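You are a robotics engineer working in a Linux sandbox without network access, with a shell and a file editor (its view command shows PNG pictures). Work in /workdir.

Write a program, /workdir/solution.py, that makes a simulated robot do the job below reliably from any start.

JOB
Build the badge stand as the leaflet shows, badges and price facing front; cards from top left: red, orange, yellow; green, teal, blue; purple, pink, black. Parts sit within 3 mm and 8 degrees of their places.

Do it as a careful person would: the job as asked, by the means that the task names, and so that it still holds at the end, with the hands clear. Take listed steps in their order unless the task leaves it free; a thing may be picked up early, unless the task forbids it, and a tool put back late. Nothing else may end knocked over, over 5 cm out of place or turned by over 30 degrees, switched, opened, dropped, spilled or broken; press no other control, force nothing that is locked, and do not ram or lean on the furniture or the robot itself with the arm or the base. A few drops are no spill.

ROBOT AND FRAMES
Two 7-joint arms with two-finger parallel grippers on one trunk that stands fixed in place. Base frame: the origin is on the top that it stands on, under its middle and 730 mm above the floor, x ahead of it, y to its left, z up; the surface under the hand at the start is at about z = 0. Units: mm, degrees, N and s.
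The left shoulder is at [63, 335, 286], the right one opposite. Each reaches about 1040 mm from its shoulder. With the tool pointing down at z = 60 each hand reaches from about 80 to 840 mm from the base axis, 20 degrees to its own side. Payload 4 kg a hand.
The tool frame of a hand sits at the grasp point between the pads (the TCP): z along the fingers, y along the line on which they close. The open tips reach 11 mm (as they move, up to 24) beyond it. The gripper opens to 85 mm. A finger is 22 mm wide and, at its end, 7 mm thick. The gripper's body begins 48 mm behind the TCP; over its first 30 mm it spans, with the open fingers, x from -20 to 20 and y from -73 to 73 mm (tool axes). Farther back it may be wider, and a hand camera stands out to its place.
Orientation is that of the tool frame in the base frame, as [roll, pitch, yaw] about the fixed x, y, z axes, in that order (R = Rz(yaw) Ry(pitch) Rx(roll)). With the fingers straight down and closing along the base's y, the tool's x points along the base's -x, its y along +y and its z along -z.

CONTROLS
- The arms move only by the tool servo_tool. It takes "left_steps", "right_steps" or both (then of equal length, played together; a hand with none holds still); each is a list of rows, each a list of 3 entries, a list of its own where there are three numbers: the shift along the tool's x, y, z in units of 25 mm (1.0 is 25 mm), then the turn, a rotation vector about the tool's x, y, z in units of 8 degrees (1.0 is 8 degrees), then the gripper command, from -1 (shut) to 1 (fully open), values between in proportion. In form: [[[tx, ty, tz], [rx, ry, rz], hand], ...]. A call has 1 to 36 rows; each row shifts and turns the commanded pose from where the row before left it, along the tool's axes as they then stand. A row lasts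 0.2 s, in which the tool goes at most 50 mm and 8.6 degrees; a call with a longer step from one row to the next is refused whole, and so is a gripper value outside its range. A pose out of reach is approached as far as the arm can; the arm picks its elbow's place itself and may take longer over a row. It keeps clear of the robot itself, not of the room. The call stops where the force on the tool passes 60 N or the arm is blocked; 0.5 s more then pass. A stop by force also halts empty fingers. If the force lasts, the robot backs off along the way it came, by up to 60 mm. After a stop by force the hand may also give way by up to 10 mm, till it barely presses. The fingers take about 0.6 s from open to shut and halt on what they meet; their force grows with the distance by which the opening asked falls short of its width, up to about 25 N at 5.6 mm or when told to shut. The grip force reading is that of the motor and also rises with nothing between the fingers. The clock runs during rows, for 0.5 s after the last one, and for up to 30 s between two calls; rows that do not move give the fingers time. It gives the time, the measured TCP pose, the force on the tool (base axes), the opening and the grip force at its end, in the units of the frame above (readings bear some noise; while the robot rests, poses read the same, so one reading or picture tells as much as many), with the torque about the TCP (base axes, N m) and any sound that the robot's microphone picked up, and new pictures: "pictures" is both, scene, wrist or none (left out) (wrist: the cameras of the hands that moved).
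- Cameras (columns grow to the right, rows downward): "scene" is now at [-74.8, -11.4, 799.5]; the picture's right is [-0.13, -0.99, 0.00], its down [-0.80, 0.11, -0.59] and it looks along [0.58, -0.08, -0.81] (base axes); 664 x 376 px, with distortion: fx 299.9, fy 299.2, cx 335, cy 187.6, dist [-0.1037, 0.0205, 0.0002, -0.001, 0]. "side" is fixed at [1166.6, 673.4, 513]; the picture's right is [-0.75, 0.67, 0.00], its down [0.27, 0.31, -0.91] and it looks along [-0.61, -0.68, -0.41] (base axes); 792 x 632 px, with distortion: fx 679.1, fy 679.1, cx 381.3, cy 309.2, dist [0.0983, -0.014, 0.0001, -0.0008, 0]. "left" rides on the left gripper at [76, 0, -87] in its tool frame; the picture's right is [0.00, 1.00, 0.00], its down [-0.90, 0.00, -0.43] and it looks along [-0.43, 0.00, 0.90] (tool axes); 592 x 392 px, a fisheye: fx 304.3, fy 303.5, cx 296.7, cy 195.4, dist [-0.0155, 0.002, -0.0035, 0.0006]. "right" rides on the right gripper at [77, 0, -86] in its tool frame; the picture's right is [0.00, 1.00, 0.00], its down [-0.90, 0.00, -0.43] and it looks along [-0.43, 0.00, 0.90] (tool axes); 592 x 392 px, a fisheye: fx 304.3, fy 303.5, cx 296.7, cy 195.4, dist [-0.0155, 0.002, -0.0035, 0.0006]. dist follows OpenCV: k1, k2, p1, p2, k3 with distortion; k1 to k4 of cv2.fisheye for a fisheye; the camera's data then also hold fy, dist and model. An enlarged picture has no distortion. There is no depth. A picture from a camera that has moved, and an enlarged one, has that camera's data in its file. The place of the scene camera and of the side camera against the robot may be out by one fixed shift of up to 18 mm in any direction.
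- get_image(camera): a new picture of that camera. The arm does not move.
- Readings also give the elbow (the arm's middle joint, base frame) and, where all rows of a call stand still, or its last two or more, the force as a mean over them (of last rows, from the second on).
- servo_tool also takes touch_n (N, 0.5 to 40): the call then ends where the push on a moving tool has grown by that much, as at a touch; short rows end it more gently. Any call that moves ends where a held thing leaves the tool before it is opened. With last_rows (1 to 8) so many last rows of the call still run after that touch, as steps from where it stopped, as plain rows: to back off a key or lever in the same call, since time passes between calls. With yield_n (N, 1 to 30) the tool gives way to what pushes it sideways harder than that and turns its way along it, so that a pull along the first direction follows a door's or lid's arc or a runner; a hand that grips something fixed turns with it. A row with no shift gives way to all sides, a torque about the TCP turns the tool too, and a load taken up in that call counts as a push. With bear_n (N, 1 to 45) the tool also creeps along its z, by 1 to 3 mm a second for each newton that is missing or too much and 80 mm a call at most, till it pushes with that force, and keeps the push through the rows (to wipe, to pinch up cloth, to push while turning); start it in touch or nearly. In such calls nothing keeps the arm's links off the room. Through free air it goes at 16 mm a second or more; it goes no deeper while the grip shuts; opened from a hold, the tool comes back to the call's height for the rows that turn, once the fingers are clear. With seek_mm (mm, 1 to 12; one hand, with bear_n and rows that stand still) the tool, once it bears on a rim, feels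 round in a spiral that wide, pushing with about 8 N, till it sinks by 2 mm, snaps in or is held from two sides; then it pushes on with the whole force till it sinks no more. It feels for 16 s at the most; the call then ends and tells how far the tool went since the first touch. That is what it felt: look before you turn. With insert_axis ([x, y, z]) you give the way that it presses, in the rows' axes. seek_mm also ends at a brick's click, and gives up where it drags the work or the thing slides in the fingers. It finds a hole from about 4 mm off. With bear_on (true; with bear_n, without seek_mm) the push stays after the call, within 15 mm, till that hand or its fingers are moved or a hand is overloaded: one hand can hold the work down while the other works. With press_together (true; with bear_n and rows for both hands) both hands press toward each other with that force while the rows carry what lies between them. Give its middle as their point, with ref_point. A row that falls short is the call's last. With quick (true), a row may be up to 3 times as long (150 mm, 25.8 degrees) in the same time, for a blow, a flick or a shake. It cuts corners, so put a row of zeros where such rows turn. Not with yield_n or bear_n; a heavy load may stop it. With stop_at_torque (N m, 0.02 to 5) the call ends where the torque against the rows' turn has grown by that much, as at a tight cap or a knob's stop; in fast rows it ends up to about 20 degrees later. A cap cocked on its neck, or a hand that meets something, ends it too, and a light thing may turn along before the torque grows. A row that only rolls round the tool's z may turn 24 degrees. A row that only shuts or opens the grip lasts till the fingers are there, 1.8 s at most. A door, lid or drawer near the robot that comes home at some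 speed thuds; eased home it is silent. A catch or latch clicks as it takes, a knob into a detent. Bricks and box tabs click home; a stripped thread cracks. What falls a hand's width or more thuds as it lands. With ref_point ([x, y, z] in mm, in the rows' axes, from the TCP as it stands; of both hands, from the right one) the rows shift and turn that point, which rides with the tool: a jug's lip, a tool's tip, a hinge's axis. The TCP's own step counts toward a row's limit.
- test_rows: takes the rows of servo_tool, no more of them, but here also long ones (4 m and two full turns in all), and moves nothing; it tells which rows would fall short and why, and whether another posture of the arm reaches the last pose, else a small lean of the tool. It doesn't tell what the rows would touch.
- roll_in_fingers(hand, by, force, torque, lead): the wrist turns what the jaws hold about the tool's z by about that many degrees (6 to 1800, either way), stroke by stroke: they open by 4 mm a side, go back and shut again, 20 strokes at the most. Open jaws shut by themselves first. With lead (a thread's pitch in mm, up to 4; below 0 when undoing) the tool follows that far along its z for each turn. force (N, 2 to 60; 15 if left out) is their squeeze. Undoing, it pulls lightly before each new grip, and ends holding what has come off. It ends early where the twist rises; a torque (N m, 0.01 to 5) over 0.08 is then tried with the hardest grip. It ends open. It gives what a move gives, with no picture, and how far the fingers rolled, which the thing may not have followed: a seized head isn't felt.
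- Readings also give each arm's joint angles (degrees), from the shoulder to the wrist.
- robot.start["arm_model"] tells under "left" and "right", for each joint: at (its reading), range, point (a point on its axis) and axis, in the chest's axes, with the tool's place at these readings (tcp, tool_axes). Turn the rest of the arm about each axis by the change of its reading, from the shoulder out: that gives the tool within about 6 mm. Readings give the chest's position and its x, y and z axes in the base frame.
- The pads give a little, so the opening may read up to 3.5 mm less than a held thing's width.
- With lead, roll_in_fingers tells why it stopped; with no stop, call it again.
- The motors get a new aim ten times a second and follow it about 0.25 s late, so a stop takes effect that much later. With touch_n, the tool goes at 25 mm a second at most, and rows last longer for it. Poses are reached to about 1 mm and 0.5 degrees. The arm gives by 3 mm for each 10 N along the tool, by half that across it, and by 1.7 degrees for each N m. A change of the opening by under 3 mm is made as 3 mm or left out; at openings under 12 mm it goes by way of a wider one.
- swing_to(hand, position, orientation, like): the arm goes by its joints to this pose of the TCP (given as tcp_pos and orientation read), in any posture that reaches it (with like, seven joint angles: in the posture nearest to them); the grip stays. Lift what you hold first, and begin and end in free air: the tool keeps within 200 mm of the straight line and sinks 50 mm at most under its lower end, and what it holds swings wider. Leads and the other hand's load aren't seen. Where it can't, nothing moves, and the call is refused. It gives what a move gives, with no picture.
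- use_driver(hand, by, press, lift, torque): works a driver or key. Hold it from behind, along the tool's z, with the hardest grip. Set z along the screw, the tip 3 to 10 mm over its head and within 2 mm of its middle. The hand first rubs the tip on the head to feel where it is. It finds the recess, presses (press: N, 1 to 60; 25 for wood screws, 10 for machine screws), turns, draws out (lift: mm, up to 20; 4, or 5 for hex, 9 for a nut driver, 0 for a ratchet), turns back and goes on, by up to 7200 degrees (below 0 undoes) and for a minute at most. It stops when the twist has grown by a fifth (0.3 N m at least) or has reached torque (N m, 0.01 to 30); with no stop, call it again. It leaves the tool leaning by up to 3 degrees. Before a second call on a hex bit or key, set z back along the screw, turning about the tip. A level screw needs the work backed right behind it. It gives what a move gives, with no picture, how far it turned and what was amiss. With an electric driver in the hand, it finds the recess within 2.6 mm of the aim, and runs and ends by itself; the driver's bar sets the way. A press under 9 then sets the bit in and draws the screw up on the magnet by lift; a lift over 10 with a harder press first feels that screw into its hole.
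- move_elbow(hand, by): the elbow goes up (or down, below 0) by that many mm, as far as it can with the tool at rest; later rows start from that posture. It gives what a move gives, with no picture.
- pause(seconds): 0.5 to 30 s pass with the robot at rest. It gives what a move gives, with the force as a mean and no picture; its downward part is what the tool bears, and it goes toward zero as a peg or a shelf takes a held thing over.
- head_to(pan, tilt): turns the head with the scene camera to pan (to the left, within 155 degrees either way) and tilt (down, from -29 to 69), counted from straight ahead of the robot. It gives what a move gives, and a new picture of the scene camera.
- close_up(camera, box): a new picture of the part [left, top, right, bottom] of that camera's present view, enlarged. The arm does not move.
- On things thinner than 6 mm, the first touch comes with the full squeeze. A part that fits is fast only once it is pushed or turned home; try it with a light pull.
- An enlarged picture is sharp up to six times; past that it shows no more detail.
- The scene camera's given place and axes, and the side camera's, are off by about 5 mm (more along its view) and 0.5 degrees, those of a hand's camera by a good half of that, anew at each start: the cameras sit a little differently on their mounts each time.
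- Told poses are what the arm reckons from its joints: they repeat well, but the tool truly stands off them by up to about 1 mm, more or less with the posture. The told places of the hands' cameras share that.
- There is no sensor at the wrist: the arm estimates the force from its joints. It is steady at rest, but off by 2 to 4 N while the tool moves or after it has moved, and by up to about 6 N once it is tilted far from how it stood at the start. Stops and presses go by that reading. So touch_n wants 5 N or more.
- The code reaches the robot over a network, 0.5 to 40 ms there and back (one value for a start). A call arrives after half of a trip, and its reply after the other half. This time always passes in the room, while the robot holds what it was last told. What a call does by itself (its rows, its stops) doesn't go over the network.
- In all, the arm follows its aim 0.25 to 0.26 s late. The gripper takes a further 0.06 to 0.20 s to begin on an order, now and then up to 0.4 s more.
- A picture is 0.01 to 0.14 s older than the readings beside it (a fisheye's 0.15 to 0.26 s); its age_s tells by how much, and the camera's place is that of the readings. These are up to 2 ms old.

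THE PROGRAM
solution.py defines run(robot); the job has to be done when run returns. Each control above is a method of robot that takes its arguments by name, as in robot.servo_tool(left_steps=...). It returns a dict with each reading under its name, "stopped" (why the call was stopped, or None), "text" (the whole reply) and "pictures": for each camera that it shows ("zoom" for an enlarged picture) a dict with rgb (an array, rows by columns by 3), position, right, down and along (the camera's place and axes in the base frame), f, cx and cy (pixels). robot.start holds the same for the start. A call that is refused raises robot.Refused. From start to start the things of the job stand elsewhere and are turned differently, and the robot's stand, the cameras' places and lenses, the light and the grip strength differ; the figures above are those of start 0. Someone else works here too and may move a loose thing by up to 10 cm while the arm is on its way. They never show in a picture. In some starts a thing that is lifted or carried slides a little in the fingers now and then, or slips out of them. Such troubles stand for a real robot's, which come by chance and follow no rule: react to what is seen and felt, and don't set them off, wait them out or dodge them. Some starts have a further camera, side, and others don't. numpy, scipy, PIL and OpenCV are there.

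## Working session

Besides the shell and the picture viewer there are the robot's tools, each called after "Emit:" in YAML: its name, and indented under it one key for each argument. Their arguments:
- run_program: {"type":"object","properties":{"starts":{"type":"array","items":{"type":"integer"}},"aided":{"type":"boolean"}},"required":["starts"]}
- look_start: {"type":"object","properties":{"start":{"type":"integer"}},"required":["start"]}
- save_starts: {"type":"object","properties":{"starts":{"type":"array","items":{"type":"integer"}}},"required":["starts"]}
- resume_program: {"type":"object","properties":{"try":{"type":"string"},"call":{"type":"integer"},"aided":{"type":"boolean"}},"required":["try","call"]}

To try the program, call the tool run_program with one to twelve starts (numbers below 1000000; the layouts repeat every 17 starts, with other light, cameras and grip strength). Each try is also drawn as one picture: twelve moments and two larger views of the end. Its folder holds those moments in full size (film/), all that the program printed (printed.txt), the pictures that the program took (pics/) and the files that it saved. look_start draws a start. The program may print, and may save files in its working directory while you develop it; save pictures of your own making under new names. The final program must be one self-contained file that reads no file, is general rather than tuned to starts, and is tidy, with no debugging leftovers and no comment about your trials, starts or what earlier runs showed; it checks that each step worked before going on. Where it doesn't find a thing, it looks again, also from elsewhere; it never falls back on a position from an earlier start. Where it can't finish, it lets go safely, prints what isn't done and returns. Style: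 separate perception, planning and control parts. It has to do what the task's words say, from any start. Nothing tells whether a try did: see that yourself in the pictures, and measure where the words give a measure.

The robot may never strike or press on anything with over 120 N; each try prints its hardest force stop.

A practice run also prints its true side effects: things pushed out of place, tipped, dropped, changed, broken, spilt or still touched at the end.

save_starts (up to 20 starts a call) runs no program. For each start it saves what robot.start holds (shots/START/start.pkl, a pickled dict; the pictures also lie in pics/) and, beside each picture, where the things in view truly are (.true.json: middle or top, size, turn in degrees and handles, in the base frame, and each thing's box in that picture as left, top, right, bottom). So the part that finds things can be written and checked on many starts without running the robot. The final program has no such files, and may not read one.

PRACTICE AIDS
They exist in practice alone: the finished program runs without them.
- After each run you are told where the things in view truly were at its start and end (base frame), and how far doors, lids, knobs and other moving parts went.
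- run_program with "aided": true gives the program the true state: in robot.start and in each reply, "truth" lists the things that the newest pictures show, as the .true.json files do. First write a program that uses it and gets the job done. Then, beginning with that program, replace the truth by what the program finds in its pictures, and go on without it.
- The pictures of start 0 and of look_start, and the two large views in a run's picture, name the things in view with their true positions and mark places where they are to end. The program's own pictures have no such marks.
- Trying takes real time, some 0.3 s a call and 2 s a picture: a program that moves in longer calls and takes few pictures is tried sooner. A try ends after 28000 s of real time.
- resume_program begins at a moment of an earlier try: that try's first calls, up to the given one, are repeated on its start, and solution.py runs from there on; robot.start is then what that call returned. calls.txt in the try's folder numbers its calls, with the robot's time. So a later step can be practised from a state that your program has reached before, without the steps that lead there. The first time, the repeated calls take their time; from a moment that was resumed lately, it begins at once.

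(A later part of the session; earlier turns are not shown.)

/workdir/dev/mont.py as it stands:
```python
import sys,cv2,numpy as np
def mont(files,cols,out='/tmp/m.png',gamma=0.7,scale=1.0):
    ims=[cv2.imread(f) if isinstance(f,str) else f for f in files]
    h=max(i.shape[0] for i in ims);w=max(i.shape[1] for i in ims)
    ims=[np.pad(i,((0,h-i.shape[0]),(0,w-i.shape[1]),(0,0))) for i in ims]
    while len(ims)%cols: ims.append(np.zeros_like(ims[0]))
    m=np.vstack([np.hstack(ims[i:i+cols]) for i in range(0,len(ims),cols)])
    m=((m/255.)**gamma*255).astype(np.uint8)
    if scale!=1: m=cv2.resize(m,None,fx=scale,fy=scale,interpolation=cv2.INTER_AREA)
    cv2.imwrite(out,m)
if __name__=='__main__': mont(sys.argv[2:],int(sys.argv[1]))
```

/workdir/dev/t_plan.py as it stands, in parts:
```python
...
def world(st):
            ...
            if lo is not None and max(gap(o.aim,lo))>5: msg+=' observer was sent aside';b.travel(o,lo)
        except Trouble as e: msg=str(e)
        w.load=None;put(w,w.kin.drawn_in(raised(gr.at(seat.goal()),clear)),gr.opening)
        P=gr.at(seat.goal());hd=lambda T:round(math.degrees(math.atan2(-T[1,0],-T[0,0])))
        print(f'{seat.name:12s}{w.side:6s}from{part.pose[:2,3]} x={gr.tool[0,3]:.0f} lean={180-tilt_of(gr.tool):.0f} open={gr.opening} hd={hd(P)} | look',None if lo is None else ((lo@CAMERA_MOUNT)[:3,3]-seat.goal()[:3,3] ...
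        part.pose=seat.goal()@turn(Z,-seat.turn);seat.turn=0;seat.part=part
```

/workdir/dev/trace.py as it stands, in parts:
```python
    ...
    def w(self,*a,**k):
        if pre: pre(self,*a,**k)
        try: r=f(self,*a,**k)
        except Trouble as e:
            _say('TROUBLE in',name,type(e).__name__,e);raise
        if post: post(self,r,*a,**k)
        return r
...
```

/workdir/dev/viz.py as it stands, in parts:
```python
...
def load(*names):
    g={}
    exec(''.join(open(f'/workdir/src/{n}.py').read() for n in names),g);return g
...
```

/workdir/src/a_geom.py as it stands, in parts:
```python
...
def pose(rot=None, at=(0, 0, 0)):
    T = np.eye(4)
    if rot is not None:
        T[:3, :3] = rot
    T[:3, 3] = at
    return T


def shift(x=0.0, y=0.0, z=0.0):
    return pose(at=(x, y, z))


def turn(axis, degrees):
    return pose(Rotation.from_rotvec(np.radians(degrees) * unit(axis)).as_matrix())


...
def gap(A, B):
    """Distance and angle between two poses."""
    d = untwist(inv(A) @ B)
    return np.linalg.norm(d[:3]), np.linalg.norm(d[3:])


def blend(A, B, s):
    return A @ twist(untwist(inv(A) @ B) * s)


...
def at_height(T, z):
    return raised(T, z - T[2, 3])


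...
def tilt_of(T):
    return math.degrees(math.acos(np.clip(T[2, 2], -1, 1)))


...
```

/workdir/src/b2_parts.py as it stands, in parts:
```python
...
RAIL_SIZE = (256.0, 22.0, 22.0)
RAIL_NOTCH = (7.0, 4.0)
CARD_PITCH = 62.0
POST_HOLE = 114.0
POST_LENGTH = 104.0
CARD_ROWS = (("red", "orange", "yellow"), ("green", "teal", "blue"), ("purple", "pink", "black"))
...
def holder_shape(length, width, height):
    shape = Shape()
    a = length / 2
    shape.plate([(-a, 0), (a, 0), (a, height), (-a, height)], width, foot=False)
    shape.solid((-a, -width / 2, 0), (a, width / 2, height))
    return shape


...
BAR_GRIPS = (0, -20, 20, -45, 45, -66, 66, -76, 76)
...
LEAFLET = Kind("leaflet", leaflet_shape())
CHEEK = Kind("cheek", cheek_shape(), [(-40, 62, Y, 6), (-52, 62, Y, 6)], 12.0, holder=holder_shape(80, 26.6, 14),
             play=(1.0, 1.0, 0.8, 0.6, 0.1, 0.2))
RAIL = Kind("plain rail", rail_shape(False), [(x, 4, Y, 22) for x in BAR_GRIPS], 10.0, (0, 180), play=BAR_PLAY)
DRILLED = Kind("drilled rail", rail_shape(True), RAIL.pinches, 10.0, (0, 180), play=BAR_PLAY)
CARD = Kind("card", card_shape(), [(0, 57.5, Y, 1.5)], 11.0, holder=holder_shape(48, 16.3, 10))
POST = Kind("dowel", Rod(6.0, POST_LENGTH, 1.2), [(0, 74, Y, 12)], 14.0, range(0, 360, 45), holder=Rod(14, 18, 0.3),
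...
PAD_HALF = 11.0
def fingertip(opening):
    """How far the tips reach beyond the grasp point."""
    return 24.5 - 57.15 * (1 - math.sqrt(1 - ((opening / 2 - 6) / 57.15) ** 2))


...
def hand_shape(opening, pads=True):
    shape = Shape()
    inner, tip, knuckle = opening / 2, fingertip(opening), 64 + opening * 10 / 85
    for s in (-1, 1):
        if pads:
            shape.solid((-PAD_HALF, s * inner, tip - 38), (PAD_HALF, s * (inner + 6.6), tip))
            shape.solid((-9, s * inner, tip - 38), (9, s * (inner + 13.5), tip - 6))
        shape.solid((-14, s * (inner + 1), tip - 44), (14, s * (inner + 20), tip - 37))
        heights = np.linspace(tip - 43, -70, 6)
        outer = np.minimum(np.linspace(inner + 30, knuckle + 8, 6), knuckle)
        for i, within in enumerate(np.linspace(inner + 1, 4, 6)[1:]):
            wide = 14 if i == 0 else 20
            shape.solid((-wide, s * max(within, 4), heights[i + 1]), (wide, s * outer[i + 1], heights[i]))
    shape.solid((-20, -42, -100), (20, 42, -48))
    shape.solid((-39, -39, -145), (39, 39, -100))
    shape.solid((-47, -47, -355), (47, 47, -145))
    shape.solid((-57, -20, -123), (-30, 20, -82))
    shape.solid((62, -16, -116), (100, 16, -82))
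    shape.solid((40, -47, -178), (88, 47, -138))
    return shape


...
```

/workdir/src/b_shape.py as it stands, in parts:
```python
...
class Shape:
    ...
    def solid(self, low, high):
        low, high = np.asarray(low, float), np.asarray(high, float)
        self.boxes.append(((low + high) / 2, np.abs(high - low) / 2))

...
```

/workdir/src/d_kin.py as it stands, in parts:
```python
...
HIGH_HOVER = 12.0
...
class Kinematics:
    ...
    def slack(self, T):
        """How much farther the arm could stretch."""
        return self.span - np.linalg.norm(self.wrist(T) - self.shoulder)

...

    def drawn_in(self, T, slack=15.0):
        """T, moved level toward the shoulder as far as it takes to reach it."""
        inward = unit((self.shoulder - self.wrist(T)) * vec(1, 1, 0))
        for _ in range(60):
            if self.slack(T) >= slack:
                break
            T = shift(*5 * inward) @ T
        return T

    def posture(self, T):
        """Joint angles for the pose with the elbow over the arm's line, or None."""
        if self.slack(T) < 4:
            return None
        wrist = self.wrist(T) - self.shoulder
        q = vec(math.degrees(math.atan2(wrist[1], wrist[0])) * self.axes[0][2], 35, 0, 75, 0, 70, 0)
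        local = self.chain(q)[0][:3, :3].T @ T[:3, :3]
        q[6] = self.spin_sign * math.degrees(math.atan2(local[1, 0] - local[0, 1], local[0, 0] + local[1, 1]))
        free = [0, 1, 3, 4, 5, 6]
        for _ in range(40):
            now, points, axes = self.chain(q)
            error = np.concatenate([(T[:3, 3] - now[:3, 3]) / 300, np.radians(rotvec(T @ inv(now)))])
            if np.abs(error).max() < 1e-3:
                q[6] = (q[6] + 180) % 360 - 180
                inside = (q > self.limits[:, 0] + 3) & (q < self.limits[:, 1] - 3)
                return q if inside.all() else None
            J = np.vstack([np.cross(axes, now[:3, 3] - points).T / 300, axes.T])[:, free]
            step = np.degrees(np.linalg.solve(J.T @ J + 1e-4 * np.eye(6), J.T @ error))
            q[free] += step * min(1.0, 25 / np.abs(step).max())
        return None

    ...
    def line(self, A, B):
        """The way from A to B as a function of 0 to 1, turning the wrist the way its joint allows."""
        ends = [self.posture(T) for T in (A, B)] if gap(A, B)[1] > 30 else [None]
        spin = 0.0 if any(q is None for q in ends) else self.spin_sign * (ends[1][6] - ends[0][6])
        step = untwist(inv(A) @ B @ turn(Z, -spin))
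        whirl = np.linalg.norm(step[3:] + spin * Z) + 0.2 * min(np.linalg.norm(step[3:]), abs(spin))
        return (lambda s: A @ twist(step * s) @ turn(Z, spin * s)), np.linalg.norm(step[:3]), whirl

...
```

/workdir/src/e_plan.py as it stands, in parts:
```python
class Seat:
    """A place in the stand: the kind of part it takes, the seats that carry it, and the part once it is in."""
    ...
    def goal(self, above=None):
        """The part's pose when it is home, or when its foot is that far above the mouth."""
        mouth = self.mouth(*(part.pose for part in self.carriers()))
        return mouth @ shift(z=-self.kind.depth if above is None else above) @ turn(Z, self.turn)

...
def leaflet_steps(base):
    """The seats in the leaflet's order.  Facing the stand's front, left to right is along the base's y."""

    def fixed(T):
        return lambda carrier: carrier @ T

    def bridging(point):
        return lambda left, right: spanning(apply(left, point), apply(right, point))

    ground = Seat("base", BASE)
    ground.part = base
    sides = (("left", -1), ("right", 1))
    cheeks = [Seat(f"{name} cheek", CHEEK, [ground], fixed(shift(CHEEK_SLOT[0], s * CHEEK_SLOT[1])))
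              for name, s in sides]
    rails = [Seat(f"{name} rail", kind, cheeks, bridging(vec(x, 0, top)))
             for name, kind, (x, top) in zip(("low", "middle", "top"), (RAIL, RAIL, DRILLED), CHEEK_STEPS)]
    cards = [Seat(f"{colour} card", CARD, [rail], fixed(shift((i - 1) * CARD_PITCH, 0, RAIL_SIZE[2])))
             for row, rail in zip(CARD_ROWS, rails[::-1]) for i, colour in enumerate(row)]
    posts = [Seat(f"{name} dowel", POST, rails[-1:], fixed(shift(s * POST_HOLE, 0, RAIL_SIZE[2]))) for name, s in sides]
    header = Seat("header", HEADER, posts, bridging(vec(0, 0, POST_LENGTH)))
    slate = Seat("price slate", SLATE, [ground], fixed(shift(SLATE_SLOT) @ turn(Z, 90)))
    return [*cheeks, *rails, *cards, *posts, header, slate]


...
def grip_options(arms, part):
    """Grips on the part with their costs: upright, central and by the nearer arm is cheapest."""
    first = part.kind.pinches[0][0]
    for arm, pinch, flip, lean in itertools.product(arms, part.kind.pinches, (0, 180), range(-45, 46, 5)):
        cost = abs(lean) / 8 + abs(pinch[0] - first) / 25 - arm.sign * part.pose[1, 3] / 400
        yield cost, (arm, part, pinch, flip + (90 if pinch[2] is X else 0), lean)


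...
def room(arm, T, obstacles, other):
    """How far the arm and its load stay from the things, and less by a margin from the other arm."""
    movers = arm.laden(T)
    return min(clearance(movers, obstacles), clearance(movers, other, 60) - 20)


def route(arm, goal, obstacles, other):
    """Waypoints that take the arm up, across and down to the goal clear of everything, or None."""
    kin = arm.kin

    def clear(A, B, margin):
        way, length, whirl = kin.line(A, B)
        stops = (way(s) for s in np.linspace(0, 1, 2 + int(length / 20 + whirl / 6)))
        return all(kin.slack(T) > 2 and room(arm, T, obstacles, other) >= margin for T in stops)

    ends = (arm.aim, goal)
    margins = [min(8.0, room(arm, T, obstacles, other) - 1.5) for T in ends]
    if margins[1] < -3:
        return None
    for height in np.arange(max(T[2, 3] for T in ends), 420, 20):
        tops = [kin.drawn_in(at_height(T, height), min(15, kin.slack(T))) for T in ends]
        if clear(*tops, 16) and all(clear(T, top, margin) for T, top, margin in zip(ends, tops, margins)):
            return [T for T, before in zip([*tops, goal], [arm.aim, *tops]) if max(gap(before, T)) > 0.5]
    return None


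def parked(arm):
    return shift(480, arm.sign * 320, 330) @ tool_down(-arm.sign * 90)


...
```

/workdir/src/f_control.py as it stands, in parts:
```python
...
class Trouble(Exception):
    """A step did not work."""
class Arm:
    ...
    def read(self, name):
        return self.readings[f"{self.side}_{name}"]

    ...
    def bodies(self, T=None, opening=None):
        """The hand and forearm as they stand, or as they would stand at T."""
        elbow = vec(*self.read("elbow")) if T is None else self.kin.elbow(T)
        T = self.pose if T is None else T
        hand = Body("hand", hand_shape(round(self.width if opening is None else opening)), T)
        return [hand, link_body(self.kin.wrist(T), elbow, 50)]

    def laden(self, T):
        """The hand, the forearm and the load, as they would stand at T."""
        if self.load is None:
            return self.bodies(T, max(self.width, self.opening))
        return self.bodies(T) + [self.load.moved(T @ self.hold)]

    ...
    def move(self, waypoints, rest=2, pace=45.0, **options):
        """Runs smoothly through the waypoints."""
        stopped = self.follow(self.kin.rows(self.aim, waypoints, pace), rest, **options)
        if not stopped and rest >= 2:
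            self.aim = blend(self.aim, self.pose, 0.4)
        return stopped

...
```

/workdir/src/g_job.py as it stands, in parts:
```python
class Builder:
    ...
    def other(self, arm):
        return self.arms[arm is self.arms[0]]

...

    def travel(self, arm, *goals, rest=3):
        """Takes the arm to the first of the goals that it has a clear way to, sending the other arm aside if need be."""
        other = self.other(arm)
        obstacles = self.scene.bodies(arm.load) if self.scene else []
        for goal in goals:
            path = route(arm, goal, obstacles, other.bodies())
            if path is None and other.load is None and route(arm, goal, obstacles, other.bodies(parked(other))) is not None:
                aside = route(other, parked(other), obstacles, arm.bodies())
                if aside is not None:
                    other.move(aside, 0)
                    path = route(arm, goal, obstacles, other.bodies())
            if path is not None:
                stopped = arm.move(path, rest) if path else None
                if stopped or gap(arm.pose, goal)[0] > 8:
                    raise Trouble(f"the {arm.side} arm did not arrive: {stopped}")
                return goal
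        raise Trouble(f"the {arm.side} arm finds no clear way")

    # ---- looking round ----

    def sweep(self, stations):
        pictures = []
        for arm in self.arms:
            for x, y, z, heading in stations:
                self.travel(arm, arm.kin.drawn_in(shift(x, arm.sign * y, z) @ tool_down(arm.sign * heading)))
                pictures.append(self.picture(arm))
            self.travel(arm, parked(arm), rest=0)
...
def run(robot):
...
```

View /workdir/runs/008_start0/film.png

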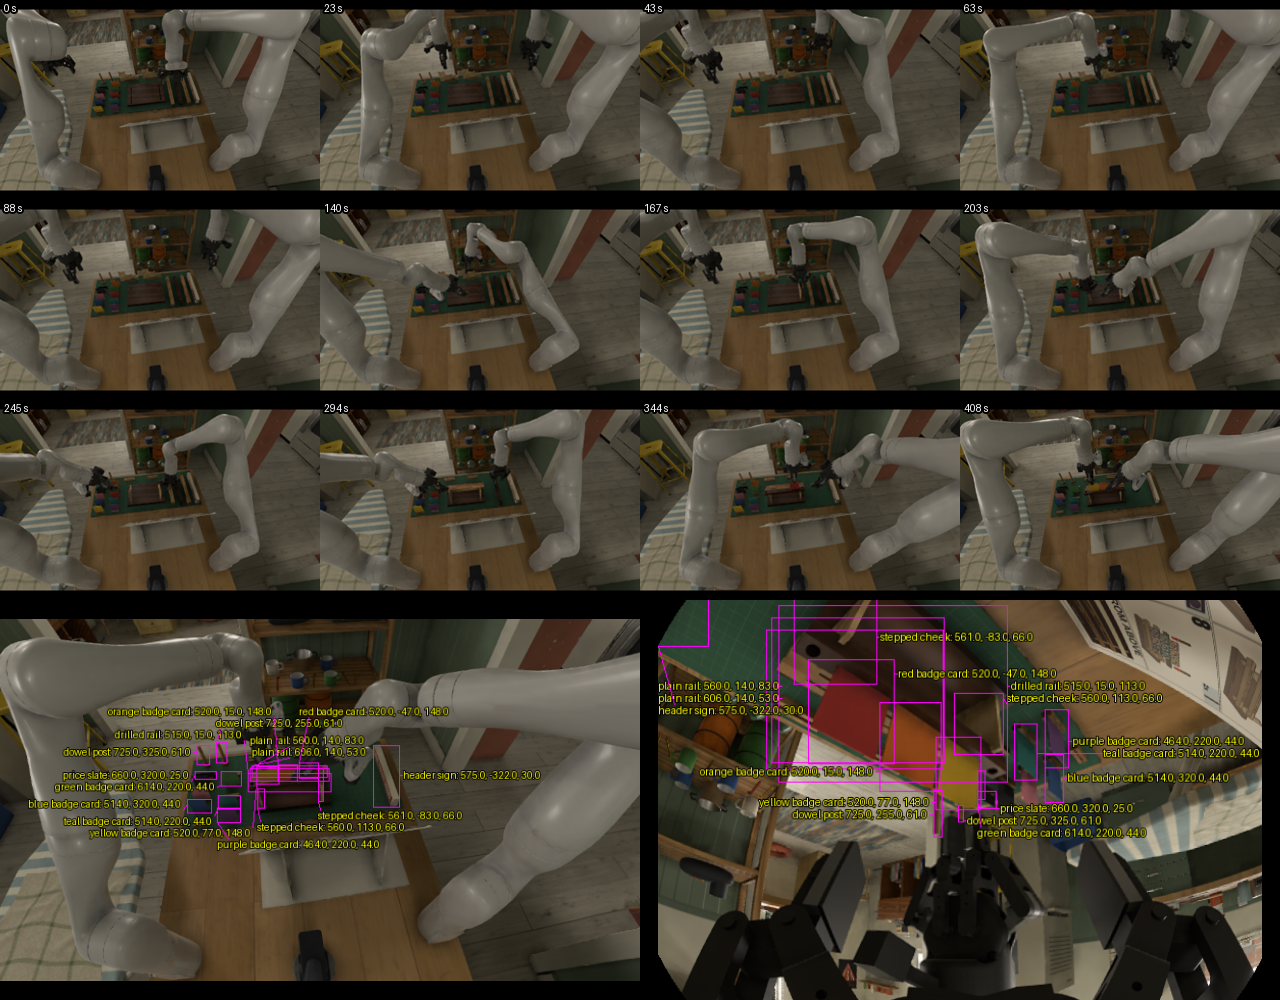

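```bash
cd /workdir && python3 -c "
import json
d=json.load(open('shots/0/pics/000_side.true.json'))
print({k:v for k,v in d.items() if k!='things'})
for t in d['things']: print(t)
" | cut -c1-330; tail -12 runs/008_start0/trace.txt | cut -c1-250; ls runs/008_start0/pics | tail -8
```

```text
{'time_s': 0.0}
{'name': 'stepped cheek', 'centre': [725.0, -45.0, 57.0], 'size': [140.0, 6.0, 95.0], 'yaw': 90.0, 'tilt': 0, 'foot_top_z': [9.0, 104.0], 'box': [252, 338, 313, 413]}
{'name': 'stepped cheek', 'centre': [725.0, 125.0, 57.0], 'size': [140.0, 6.0, 95.0], 'yaw': 90.0, 'tilt': 0, 'foot_top_z': [9.0, 104.0], 'box': [322, 387, 399, 473]}
{'name': 'plain rail', 'centre': [575.0, -157.0, 20.0], 'size': [256.0, 22.0, 22.0], 'yaw': 180.0, 'tilt': 0, 'foot_top_z': [9.0, 31.0], 'box': [249, 301, 380, 360]}
{'name': 'plain rail', 'centre': [575.0, -267.0, 20.0], 'size': [256.0, 22.0, 22.0], 'yaw': 180.0, 'tilt': 0, 'foot_top_z': [9.0, 31.0], 'box': [213, 283, 343, 338]}
{'name': 'drilled rail', 'centre': [575.0, -212.0, 20.0], 'size': [256.0, 22.0, 22.0], 'yaw': 180.0, 'tilt': 0, 'foot_top_z': [9.0, 31.0], 'box': [230, 292, 361, 350]}
{'name': 'dowel post', 'centre': [725.0, 255.0, 61.0], 'size': [12.0, 12.0, 104.0], 'yaw': 90.0, 'tilt': 0, 'foot_top_z': [9.0, 113.0], 'box': [427, 416, 441, 491]}
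{'name': 'dowel post', 'centre': [725.0, 325.0, 61.0], 'size': [12.0, 12.0, 104.0], 'yaw': 90.0, 'tilt': 0, 'foot_top_z': [9.0, 113.0], 'box': [475, 446, 493, 526]}
{'name': 'header sign', 'centre': [575.0, -322.0, 30.0], 'size': [256.0, 22.0, 42.0], 'yaw': 180.0, 'tilt': 0, 'foot_top_z': [9.0, 51.0], 'box': [196, 265, 325, 327]}
{'name': 'price slate', 'centre': [660.0, 320.0, 25.0], 'size': [70.0, 3.0, 32.0], 'yaw': 90.0, 'tilt': 0, 'foot_top_z': [9.0, 41.0], 'box': [490, 462, 546, 517]}
{'name': 'red badge card', 'centre': [563.0, 220.0, 44.0], 'size': [56.0, 6.0, 70.0], 'yaw': 90.0, 'tilt': 2, 'foot_top_z': [9.0, 79.0], 'box': [486, 374, 524, 437]}
{'name': 'orange badge card', 'centre': [663.0, 220.0, 44.0], 'size': [56.0, 6.0, 70.0], 'yaw': 90.0, 'tilt': 2, 'foot_top_z': [9.0, 79.0], 'box': [433, 401, 469, 469]}
{'name': 'yellow badge card', 'centre': [463.0, 320.0, 44.0], 'size': [56.0, 6.0, 70.0], 'yaw': 90.0, 'tilt': 2, 'foot_top_z': [9.0, 79.0], 'box': [597, 377, 642, 442]}
{'name': 'green badge card', 'centre': [613.0, 220.0, 44.0], 'size': [56.0, 6.0, 70.0], 'yaw': 90.0, 'tilt': 2, 'foot_top_z': [9.0, 79.0], 'box': [461, 387, 498, 452]}
{'name': 'teal badge card', 'centre': [513.0, 220.0, 44.0], 'size': [56.0, 6.0, 70.0], 'yaw': 90.0, 'tilt': 2, 'foot_top_z': [9.0, 79.0], 'box': [510, 361, 548, 422]}
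{'name': 'blue badge card', 'centre': [513.0, 320.0, 44.0], 'size': [56.0, 6.0, 70.0], 'yaw': 90.0, 'tilt': 2, 'foot_top_z': [9.0, 79.0], 'box': [574, 391, 620, 458]}
{'name': 'purple badge card', 'centre': [463.0, 220.0, 44.0], 'size': [56.0, 6.0, 70.0], 'yaw': 90.0, 'tilt': 2, 'foot_top_z': [9.0, 79.0], 'box': [533, 350, 571, 409]}
[225 t=399]   fit53 yellow s=0.86/57 x=0.85 d=[ 0.25  0.4  -0.22 -0.14 -0.11 -0.02] | drille s=0.71/127 x=0.90 st=[ 0.   -1.09 -0.88]
[225 t=399]    err [ 0.22  0.12 11.87  0.02 -0.32  0.18] doubt 0.64 track [ 0.36 -0.09 -0.28  0.04 -0.1  -0.02]
[228 t=401]   fit54 yellow s=0.85/61 x=0.85 d=[-0.05 -0.28 -0.01 -0.05  0.03  0.02] | drille s=0.73/114 x=0.88 st=[-0.11 -0.76 -0.66]
[228 t=401]    err [-0.36  0.12  4.34  0.05 -0.31  0.18] doubt 0.49 track [ 0.19 -0.11 -0.22 -0.01 -0.19 -0.11]
[229 t=404]   call left stop: TOUCH13 pos [513.3  77.9 195.7] F [-0.6  0.3  3. ] w 1.6
[229 t=404]   pressed True [ -0.23  -0.46 -10.78   0.16   0.2   -0.31] F [-0.6  0.3  3. ]
[234 t=408]   fit55 yellow s=0.29/72 x=0.31 d=[-1.12  0.13 -0.11  0.61 -0.06 -0.21] | drille s=0.60/137 x=0.85 st=[ 0.1  -0.78 -0.31]
[234 t=408]    err [ -1.15  -0.5  -10.79   0.84   0.14  -0.46] doubt 0.69 track [0.12 0.24 0.24 0.   0.   0.  ]
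[234 t=408] DONE yellow card [-1.15 -0.5   0.21  0.84  0.14 -0.46]
[234 t=408] SEAT green card
[234 t=408] TROUBLE in fit_in Trouble no grip for the green card
[234 t=408] END real 555 cpu 52
259_zoom.json
259_zoom.png
260_zoom.json
260_zoom.png
265_zoom.json
265_zoom.png
266_zoom.json
266_zoom.png
```

```bash
cd /workdir && python3 dev/mont.py 1 runs/008_start0/f051.jpg runs/008_start0/f055.jpg
```

```text
(no output)
```

View /tmp/m.png

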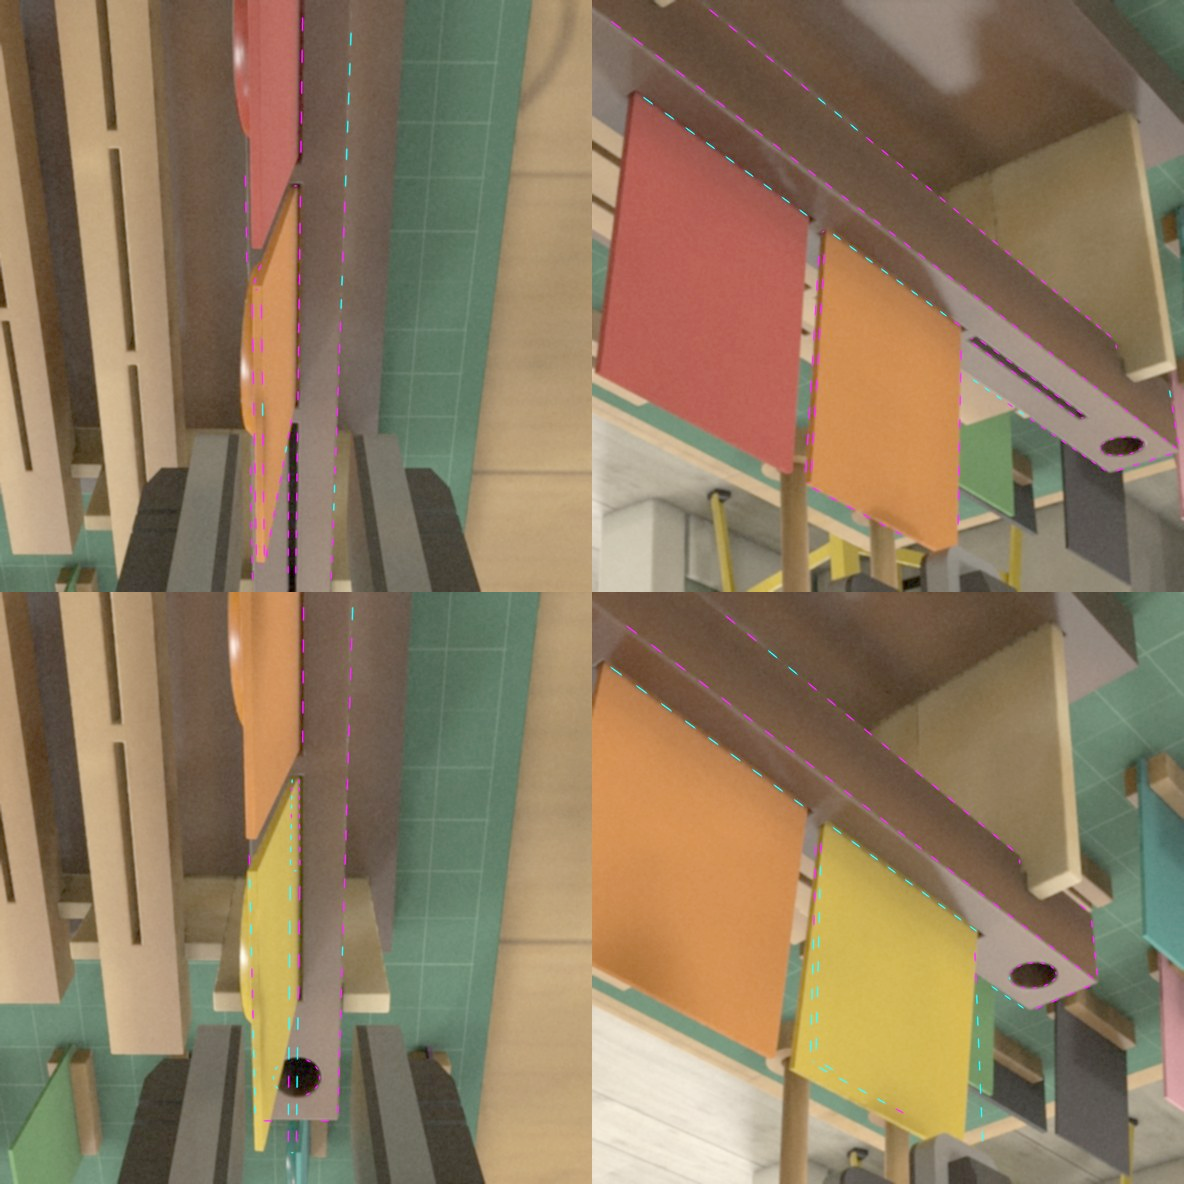

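```bash
cd /workdir && python3 - <<'E'
import re
p='src/b2_parts.py';s=open(p).read()
s=s.replace("RAIL_NOTCH = (7.0, 4.0)","RAIL_NOTCH = (7.0, 5.0)")
s=s.replace("(-52, 62, Y, 6)], 12.0,","(-52, 62, Y, 6)], 11.0,")
s=s.replace("for x in BAR_GRIPS], 10.0, (0, 180)","for x in BAR_GRIPS], 11.0, (0, 180)").replace("RAIL.pinches, 10.0","RAIL.pinches, 11.0")
s=s.replace('''[(0, 57.5, Y, 1.5)], 11.0, holder=holder_shape(48, 16.3, 10))''','''[(0, 58.5, Y, 1.5)], 11.0, holder=holder_shape(48, 16.3, 10),
            play=(0.8, 0.6, 0.8, 3.5, 0.3, 0.6))''')
s=s.replace("CARD_PITCH = 62.0\n","CARD_PITCH = 62.0\nCARD_LEAN = 2.0\n")
old=s[s.index("    inner, tip, knuckle = opening / 2"):s.index("    shape.solid((-20, -42, -100)")]
new='''    inner, tip, knuckle = opening / 2, fingertip(opening), 64 + opening * 10 / 85
    heights = [tip - 37, tip - 42, *np.linspace(tip - 47, -70, 7)]
    outer = [inner + 22, inner + 29, *np.minimum(np.linspace(inner + 37, knuckle + 8, 6), knuckle)]
    within = np.maximum(np.linspace(inner + 1, 4, 8), 4)
    for s in (-1, 1):
        if pads:
            shape.solid((-PAD_HALF, s * inner, tip - 38), (PAD_HALF, s * (inner + 6.6), tip))
            shape.solid((-9, s * inner, tip - 38), (9, s * (inner + 13.5), tip - 6))
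        for i, wide in enumerate((14, 14, 14, 20, 20, 20, 20, 20)):
            shape.solid((-wide, s * within[i], heights[i + 1]), (wide, s * outer[i], heights[i]))
'''
s=s.replace(old,new);open(p,'w').write(s)
p='src/e_plan.py';s=open(p).read()
s=s.replace('''fixed(shift((i - 1) * CARD_PITCH, 0, RAIL_SIZE[2])))
''','''fixed(shift((i - 1) * CARD_PITCH, 0, RAIL_SIZE[2]) @ lean))
''').replace('''    cards = [Seat(''','''    lean = turn(X, CARD_LEAN)
    cards = [Seat(''')
open(p,'w').write(s)
p='dev/t_plan.py';s=open(p).read()
s=s.replace("part.pose=seat.goal()@turn(Z,-seat.turn);seat.turn=0","part.pose=seat.goal()@turn(Z,-seat.turn)@turn(X,4*(seat.kind is CARD));seat.turn=0")
open(p,'w').write(s)
E
timeout 550 python3 dev/t_plan.py 0 15 | cut -c1-200
```

```text
start 0 0
left cheek  right from[725. -45.] x=-36 lean=15 open=21.0 hd=180 | look (array([-168.5,  200.8,  198.5]), -50, 37) top 149 0.0 0.5 0.7
right cheek left  from[725. 125.] x=-40 lean=0 open=21.0 hd=180 | look (array([-168.5, -200.8,  198.5]), 50, 37) top 187 0.0 0.5 0.8
low rail    right from[ 575. -157.] x=0 lean=0 open=33.0 hd=-90 | look (array([-210.6,  251. ,  244.4]), -50, 37) top 173 0.0 0.4 0.6
middle rail right from[ 575. -267.] x=0 lean=0 open=37.0 hd=-90 | look (array([-164.6,  251. ,  214.4]), -50, 37) top 163 0.0 0.4 0.6
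top rail    right from[ 575. -212.] x=0 lean=0 open=37.0 hd=-90 | look (array([-118.6,  251. ,  184.4]), -50, 37) top 173 0.0 0.4 0.5
red card    left  from[560. 220.] x=0 lean=0 open=16.5 hd=90 | look (array([-168. , -200.8,  198.5]), 50, 37) top 239 0.0 0.3 0.5
orange card left  from[660. 220.] x=0 lean=0 open=16.5 hd=90 | look (array([-168. , -262.8,  198.5]), 50, 37) top 299 0.0 0.3 0.4
yellow card left  from[460. 320.] x=0 lean=0 open=16.5 hd=90 | look (array([-168. , -324.8,  198.5]), 50, 37) top 299 0.0 0.3 0.4
green card  left  from[610. 220.] x=0 lean=0 open=16.5 hd=90 | look (array([-214. , -200.8,  228.5]), 50, 37) top 209 0.0 0.3 0.4
teal card   left  from[510. 220.] x=0 lean=0 open=16.5 hd=90 | look (array([-214. , -262.8,  228.5]), 50, 37) top 289 0.0 0.3 0.4
blue card   left  from[510. 320.] x=0 lean=0 open=16.5 hd=90 | look (array([-214. , -324.8,  228.5]), 50, 37) top 269 0.0 0.2 0.4
purple card left  from[460. 220.] x=0 lean=0 open=16.5 hd=90 | look (array([-260. , -200.8,  258.5]), 50, 37) top 299 0.0 0.3 0.4
pink card   left  from[560. 320.] x=0 lean=0 open=16.5 hd=90 | look (array([-260. , -262.8,  258.5]), 50, 37) top 239 0.0 0.3 0.4
black card  left  from[610. 320.] x=0 lean=0 open=16.5 hd=90 | look (array([-260. , -324.8,  258.5]), 50, 37) top 239 0.0 0.2 0.4
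left dowel  left  from[725. 255.] x=0 lean=0 open=27.0 hd=180 | look (array([-168.5, -200.8,  201.5]), 50, 18) top 314 0.0 0.6 0.8
right dowel left  from[725. 325.] x=0 lean=0 open=27.0 hd=180 | look (array([ -89.7, -246.3,  201.5]), 70, 18) top 254 0.0 0.5 0.7
header      right from[ 575. -322.] x=0 lean=0 open=37.0 hd=-90 | look (array([-168.5,  200.8,  203.5]), -50, 37) top 286 0.0 0.3 0.5
price slate left  from[660. 320.] x=0 lean=0 open=85.0 hd=180 | look (array([  89.7, -246.3,  194.5]), 110, 18) top 111 0.0 0.3 0.5
start 15 0
left cheek  left  from[775. -45.] x=-64 lean=45 open=21.0 hd=180 | look (array([133.6, -77.1, 198.9]), 150, 2) top 188 observer was sent aside 0.1 1.0 1.4
right cheek left  from[775. 125.] x=-47 lean=25 open=21.0 hd=0 | look (array([  89.7, -246.3,  198.5]), 110, 18) the left arm finds no clear way 0.0 0.5 0.9
low rail    right from[ 710. -366.] x=-66 lean=0 open=37.0 hd=90 | look (array([-198.7,   98. ,  151.2]), 0, 25) top 173 observer was sent aside 0.5 1.5 2.4
middle rail right from[ 625. -267.] x=0 lean=0 open=37.0 hd=-90 | look (array([-210.6,  251. ,  244.4]), -50, 18) top 163 0.0 0.3 0.5
top rail    right from[ 625. -212.] x=0 lean=0 open=37.0 hd=-90 | look (array([-164.6,  251. ,  214.4]), -50, 18) top 173 0.0 0.4 0.5
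red card    left  from[610. 220.] x=0 lean=0 open=16.5 hd=90 | look (array([-168. , -200.8,  198.5]), 50, 37) top 239 0.0 0.3 0.4
orange card left  from[710. 220.] x=0 lean=0 open=16.5 hd=90 | look (array([-168. , -262.8,  198.5]), 50, 37) top 299 0.0 0.3 0.4
yellow card left  from[510. 320.] x=0 lean=0 open=16.5 hd=90 | look (array([-168. , -324.8,  198.5]), 50, 37) top 299 0.0 0.3 0.4
green card  left  from[660. 220.] x=0 lean=0 open=16.5 hd=90 | look (array([-214. , -200.8,  228.5]), 50, 37) top 209 0.0 0.3 0.3
teal card   left  from[560. 220.] x=0 lean=0 open=16.5 hd=90 | look (array([-214. , -262.8,  228.5]), 50, 37) top 289 0.0 0.2 0.3
blue card   left  from[560. 320.] x=0 lean=0 open=16.5 hd=90 | look (array([-214. , -324.8,  228.5]), 50, 37) top 269 0.0 0.2 0.3
purple card right from[510. 220.] x=0 lean=0 open=16.5 hd=-90 | look (array([-175.6,  443.5,  363.2]), -90, 0) the right arm finds no clear way 0.0 0.1 0.2
pink card   left  from[610. 320.] x=0 lean=0 open=16.5 hd=90 | look (array([-111.5, -307.9,  244.4]), 70, 18) top 259 0.0 0.2 0.4
black card  left  from[660. 320.] x=0 lean=0 open=16.5 hd=90 | look (array([-111.5, -369.9,  244.4]), 70, 18) top 239 0.0 0.2 0.3
left dowel  left  from[775. 255.] x=1 lean=5 open=27.0 hd=180 | look (array([ -89.7, -246.3,  201.5]), 70, 18) top 315 0.0 0.6 0.7
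right dowel left  from[775. 325.] x=1 lean=5 open=27.0 hd=180 | look (array([ -89.7, -246.3,  201.5]), 70, 18) top 255 0.0 0.4 0.5
header      right from[ 625. -322.] x=0 lean=0 open=37.0 hd=-90 | look (array([-168.5,  200.8,  203.5]), -50, 37) top 286 0.0 0.2 0.4
price slate left  from[710. 320.] x=0 lean=0 open=85.0 hd=180 | look (array([-210.6, -251. ,  240.4]), 50, 18) the left arm finds no clear way 0.0 0.2 1.4
```

```bash
cd /workdir && python3 - <<'E'
p='src/d_kin.py';s=open(p).read()
old=s[s.index("    def drawn_in(self"):s.index("    def posture(self")]
new='''    def eased(self, T, slack=15.0):
        """T, with the wrist swung about the fingers toward the shoulder as far as it takes to reach it."""
        for _ in range(45):
            if self.slack(T) >= slack:
                break
            T = pose(turn(np.cross(-T[:3, 2], self.shoulder - T[:3, 3]), 1)[:3, :3] @ T[:3, :3], T[:3, 3])
        return T

'''
s=s.replace(old,new);open(p,'w').write(s)
import subprocess
subprocess.run("sed -i 's/drawn_in/eased/g' src/*.py dev/t_plan.py",shell=True)
E
timeout 550 python3 dev/t_plan.py 15 | cut -c1-200; python3 - <<'E'
import sys;sys.path.insert(0,'/workdir/dev');import os;os.chdir('/workdir')
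from t_plan import *
b=world(15);k=b.arms[0].kin;print(k.span,k.wrist_back,k.upper,k.shoulder,k.limits)
E
```

```text
start 15 0
left cheek  left  from[775. -45.] x=-64 lean=45 open=21.0 hd=180 | look (array([133.6, -77.1, 198.9]), 150, 2) top 188 observer was sent aside 0.1 1.0 1.5
right cheek left  from[775. 125.] x=-47 lean=25 open=21.0 hd=0 | look (array([  89.7, -246.3,  198.5]), 110, 18) top 250 observer was sent aside 0.0 0.4 1.2
low rail    right from[ 710. -366.] x=-66 lean=0 open=37.0 hd=90 | look (array([-198.7,   98. ,  151.2]), 0, 25) top 293 0.5 1.3 1.7
middle rail right from[ 625. -267.] x=0 lean=0 open=37.0 hd=-90 | look (array([-210.6,  251. ,  244.4]), -50, 18) top 163 0.0 0.3 0.5
top rail    right from[ 625. -212.] x=0 lean=0 open=37.0 hd=-90 | look (array([-164.6,  251. ,  214.4]), -50, 18) top 173 0.0 0.4 0.5
red card    left  from[610. 220.] x=0 lean=0 open=16.5 hd=90 | look (array([-168. , -200.8,  198.5]), 50, 37) top 239 0.0 0.3 0.4
orange card left  from[710. 220.] x=0 lean=0 open=16.5 hd=90 | look (array([-168. , -262.8,  198.5]), 50, 37) top 299 0.0 0.3 0.4
yellow card left  from[510. 320.] x=0 lean=0 open=16.5 hd=90 | look (array([-168. , -324.8,  198.5]), 50, 37) top 299 0.0 0.3 0.4
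green card  left  from[660. 220.] x=0 lean=0 open=16.5 hd=90 | look (array([-214. , -200.8,  228.5]), 50, 37) top 209 0.0 0.3 0.3
teal card   left  from[560. 220.] x=0 lean=0 open=16.5 hd=90 | look (array([-214. , -262.8,  228.5]), 50, 37) top 289 0.0 0.2 0.3
blue card   left  from[560. 320.] x=0 lean=0 open=16.5 hd=90 | look (array([-214. , -324.8,  228.5]), 50, 37) top 269 0.0 0.2 0.3
purple card right from[510. 220.] x=0 lean=0 open=16.5 hd=-90 | look (array([-175.6,  443.5,  363.2]), -90, 0) the right arm finds no clear way 0.0 0.1 0.2
pink card   left  from[610. 320.] x=0 lean=0 open=16.5 hd=90 | look (array([-111.5, -307.9,  244.4]), 70, 18) the left arm finds no clear way 0.0 0.2 1.2
black card  left  from[660. 320.] x=0 lean=0 open=16.5 hd=90 | look (array([-111.5, -369.9,  244.4]), 70, 18) top 239 0.0 0.2 0.3
left dowel  left  from[775. 255.] x=1 lean=5 open=27.0 hd=180 | look (array([ -89.7, -246.3,  201.5]), 70, 18) top 315 0.0 0.6 0.7
right dowel left  from[775. 325.] x=1 lean=5 open=27.0 hd=180 | look (array([ -89.7, -246.3,  201.5]), 70, 18) top 255 0.0 0.4 0.5
header      right from[ 625. -322.] x=0 lean=0 open=37.0 hd=-90 | look (array([-168.5,  200.8,  203.5]), -50, 37) top 286 0.0 0.2 0.4
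price slate left  from[710. 320.] x=0 lean=0 open=85.0 hd=180 | look (array([-210.6, -251. ,  240.4]), 50, 18) top 111 0.0 0.2 0.4
735.1740103255814 309.50012924068386 420.8204687134072 [ 56.3 334.1 285.8] [[-175.  175.]
 [-126.  126.]
 [-175.  175.]
 [   2.  145.]
 [-175.  175.]
 [-117.  117.]
 [-175.  175.]]
```

```bash
cd /workdir && python3 - <<'E'
p='src/e_plan.py';s=open(p).read()
old=s[s.index("def route(arm"):s.index("def parked(arm")]
new='''def route(arm, start, goal, obstacles, other):
    """Waypoints that take the arm up, across and down to the goal clear of everything, or None."""
    kin = arm.kin

    def clear(A, B, margin):
        way, length, whirl = kin.line(A, B)
        stops = (way(s) for s in np.linspace(0, 1, 2 + int(length / 20 + whirl / 6)))
        return all(kin.slack(T) > 2 and room(arm, T, obstacles, other) >= margin for T in stops)

    ends = (start, goal)
    margins = [min(8.0, room(arm, T, obstacles, other) - 1.5) for T in ends]
    if margins[1] < -3:
        return None
    for margin, height in itertools.product((16, 7), np.arange(max(T[2, 3] for T in ends), 420, 20)):
        tops = [kin.eased(at_height(T, height), min(15, kin.slack(T))) for T in ends]
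        if clear(*tops, margin) and all(map(clear, ends, tops, margins)):
            return [T for T, before in zip([*tops, goal], [start, *tops]) if max(gap(before, T)) > 0.5]
    return None


def passage(arm, other, goal, obstacles):
    """Moves, as (arm, waypoints), that bring the arm to the goal; either arm may have to stand aside first."""
    for legs in ([(arm, goal)],
                 [(other, parked(other)), (arm, goal)],
                 [(other, parked(other)), (arm, parked(arm)), (arm, goal)],
                 [(arm, parked(arm)), (other, parked(other)), (arm, goal)]):
        at, moves = {arm: arm.aim, other: other.aim}, []
        if other.load is not None:
            legs = [leg for leg in legs if leg[0] is arm]
        for mover, to in legs:
            still = other if mover is arm else arm
            path = route(mover, at[mover], to, obstacles, still.laden(at[still]))
            if path is None:
                break
            moves.append((mover, path))
            at[mover] = to
        else:
            return moves
    return None


'''
s=s.replace(old,new);open(p,'w').write(s)
p='src/g_job.py';s=open(p).read()
old=s[s.index("    def travel(self"):s.index("    # ---- looking round")]
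new='''    def travel(self, arm, *goals, rest=3):
        """Takes the arm to the first of the goals that it has a clear way to, and returns that goal."""
        obstacles = self.scene.bodies(*(each.load for each in self.arms)) if self.scene else []
        for goal in goals:
            moves = passage(arm, self.other(arm), goal, obstacles)
            if moves is not None:
                for mover, path in moves:
                    if path and (mover.move(path, rest) or gap(mover.pose, path[-1])[0] > 8):
                        raise Trouble(f"the {mover.side} arm did not arrive")
                return goal
        raise Trouble(f"the {arm.side} arm finds no clear way")

'''
s=s.replace(old,new);open(p,'w').write(s)
E
timeout 550 python3 dev/t_plan.py 15 7 13 14| cut -c1-200 | grep -E "start|aside|way|NO|lean=[1-9]"
```

```text
start 15 0
left cheek  left  from[775. -45.] x=-64 lean=45 open=21.0 hd=180 | look (array([133.6, -77.1, 198.9]), 150, 2) top 188 observer was sent aside 0.1 1.0 1.5
right cheek left  from[775. 125.] x=-47 lean=25 open=21.0 hd=0 | look (array([ -89.7, -246.3,  198.5]), 70, 18) top 250 0.0 0.5 1.0
purple card right from[510. 220.] x=0 lean=0 open=16.5 hd=-90 | look (array([-175.6,  443.5,  363.2]), -90, 0) the right arm finds no clear way 0.0 0.1 0.2
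pink card   left  from[610. 320.] x=0 lean=0 open=16.5 hd=90 | look (array([-111.5, -307.9,  244.4]), 70, 18) the left arm finds no clear way 0.0 0.2 3.6
left dowel  left  from[775. 255.] x=1 lean=5 open=27.0 hd=180 | look (array([ -89.7, -246.3,  201.5]), 70, 18) top 315 0.0 0.6 0.7
right dowel left  from[775. 325.] x=1 lean=5 open=27.0 hd=180 | look (array([ -89.7, -246.3,  201.5]), 70, 18) top 255 0.0 0.4 0.6
start 7 0
left cheek  right from[725. -45.] x=-36 lean=15 open=21.0 hd=180 | look (array([-168.5,  200.8,  198.5]), -50, 37) top 149 0.0 0.6 0.7
start 13 0
left cheek  right from[725. -45.] x=-36 lean=15 open=21.0 hd=180 | look (array([-168.5,  200.8,  198.5]), -50, 37) top 149 0.0 0.5 0.6
header      right from[ 761. -144.] x=1 lean=5 open=37.0 hd=-90 | look (array([-168.5,  200.8,  203.5]), -50, 37) top 287 0.0 0.3 0.5
start 14 0
```

```bash
cd /workdir && sed -i 's|arm.sign \* part.pose\[1, 3\] / 400|arm.sign * part.pose[1, 3] / 150|; s|shift(480, arm.sign \* 320, 330)|shift(480, arm.sign * 400, 330)|' src/e_plan.py && timeout 550 python3 dev/t_plan.py 15 7 13 14 0 4 9 11 16| cut -c1-200 | grep -E "start|aside|way|NO|lean=[1-9]"; sed -n 40,66p runs/008_start0/calls.txt | cut -c1-200
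```

```text
start 15 0
left cheek  left  from[775. -45.] x=-64 lean=45 open=21.0 hd=180 | look (array([133.6, -77.1, 198.9]), 150, 2) top 188 observer was sent aside 0.1 0.9 1.4
right cheek left  from[775. 125.] x=-47 lean=25 open=21.0 hd=0 | look (array([ -89.7, -246.3,  198.5]), 70, 18) top 250 0.0 0.4 0.9
purple card left  from[510. 220.] x=3 lean=10 open=16.5 hd=90 | look (array([-260. , -200.8,  258.5]), 50, 37) top 300 0.0 0.4 0.5
pink card   left  from[610. 320.] x=0 lean=0 open=16.5 hd=90 | look (array([-260. , -262.8,  258.5]), 50, 37) the left arm finds no clear way 0.0 0.2 3.5
left dowel  left  from[775. 255.] x=1 lean=5 open=27.0 hd=180 | look (array([ -89.7, -246.3,  201.5]), 70, 18) top 315 0.0 0.6 0.7
right dowel left  from[775. 325.] x=1 lean=5 open=27.0 hd=180 | look (array([ -89.7, -246.3,  201.5]), 70, 18) top 255 0.0 0.4 0.5
start 7 0
left cheek  right from[725. -45.] x=-36 lean=15 open=21.0 hd=180 | look (array([-168.5,  200.8,  198.5]), -50, 37) top 149 0.0 0.5 0.6
start 13 0
left cheek  right from[725. -45.] x=-36 lean=15 open=21.0 hd=180 | look (array([-168.5,  200.8,  198.5]), -50, 37) top 149 0.0 0.5 0.6
header      right from[ 761. -144.] x=1 lean=5 open=37.0 hd=-90 | look (array([-168.5,  200.8,  203.5]), -50, 37) top 287 0.0 0.4 0.5
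start 14 0
start 0 0
left cheek  right from[725. -45.] x=-36 lean=15 open=21.0 hd=180 | look (array([-168.5,  200.8,  198.5]), -50, 37) top 149 0.0 0.5 0.6
start 4 0
left cheek  left  from[725. -45.] x=-43 lean=10 open=21.0 hd=0 | look (array([ -89.7, -246.3,  198.5]), 70, 18) top 169 0.0 0.7 0.8
start 9 0
left cheek  right from[725. -45.] x=-36 lean=15 open=21.0 hd=180 | look (array([-168.5,  200.8,  198.5]), -50, 37) top 149 0.0 0.5 0.6
start 11 0
left cheek  right from[725. -45.] x=-36 lean=15 open=21.0 hd=180 | look (array([-168.5,  200.8,  198.5]), -50, 37) top 149 0.0 0.5 0.6
start 16 0
left cheek  right from[725. -45.] x=-36 lean=15 open=21.0 hd=180 | look (array([-168.5,  200.8,  198.5]), -50, 37) top 149 0.0 0.5 0.6
40 126.1 s close_up
41 132.7 s servo_tool
42 136.8 s servo_tool
43 136.8 s close_up
44 137.8 s servo_tool
45 140.3 s servo_tool
46 141.8 s servo_tool
47 143.3 s servo_tool
48 148.1 s servo_tool
49 148.1 s close_up
50 148.1 s close_up
51 150.0 s servo_tool
52 150.0 s close_up
53 150.0 s close_up
54 151.8 s servo_tool
55 153.3 s servo_tool
56 153.3 s close_up
57 153.3 s close_up
58 155.0 s servo_tool
59 155.0 s close_up
60 155.0 s close_up
61 158.1 s servo_tool
62 159.0 s servo_tool
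63 160.3 s servo_tool
64 162.6 s servo_tool
65 162.6 s close_up
66 162.6 s close_up
```

```bash
cd /workdir && cat > /tmp/dbg.py <<'E'
import sys;sys.path.insert(0,'/workdir/dev')
src=open('/workdir/dev/t_plan.py').read().replace("except Trouble as e: msg=str(e)","""except Trouble as e:
            msg=str(e);obs=S.bodies(w.load);print('load',w.load,w.aim[:3,3],180-tilt_of(w.aim),w.kin.slack(w.aim),room(w,w.aim,obs,[]))
            G=gr.at(seat.goal(HIGH_HOVER));print('goal',G[:3,3],w.kin.slack(G),room(w,G,obs,[]),room(w,G,[],o.bodies()))
            for h in range(180,420,40):
                T=w.kin.eased(at_height(G,h),min(15,w.kin.slack(G)));print(h,180-tilt_of(T),[(round(w.kin.slack(blend(G,T,s))),round(room(w,blend(G,T,s),obs,[]))) for s in np.linspace(0,1,8)])
""")
sys.argv=['x','15'];exec(src)
E
python3 /tmp/dbg.py | grep -v " from"
```

```text
start 15 0
load <Part object at 0x7f81c239d650> [610.  320.  113.8] 0.0 164.4925468179597 12.0
goal [659.3  15.  158.7] 19.78119941734201 6.0 40.0
180 1.2083814677169187 [(20, 6), (20, 6), (20, 6), (20, 6), (20, 6), (19, 6), (19, 5), (19, 5)]
220 1.5444556506404865 [(20, 6), (20, 6), (20, 5), (19, 5), (19, 5), (18, 5), (18, 6), (17, 15)]
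260 4.333563858478556 [(20, 6), (20, 5), (21, 5), (21, 4), (20, 12), (20, 27), (19, 40), (18, 40)]
300 7.292692504717309 [(20, 6), (21, 5), (22, 4), (22, 15), (21, 35), (20, 40), (18, 40), (16, 40)]
340 11.272149320912774 [(20, 6), (22, 5), (24, 6), (24, 32), (24, 40), (23, 40), (21, 40), (18, 40)]
380 15.262730520493932 [(20, 6), (24, 4), (26, 18), (27, 40), (26, 40), (25, 40), (21, 40), (17, 40)]
```

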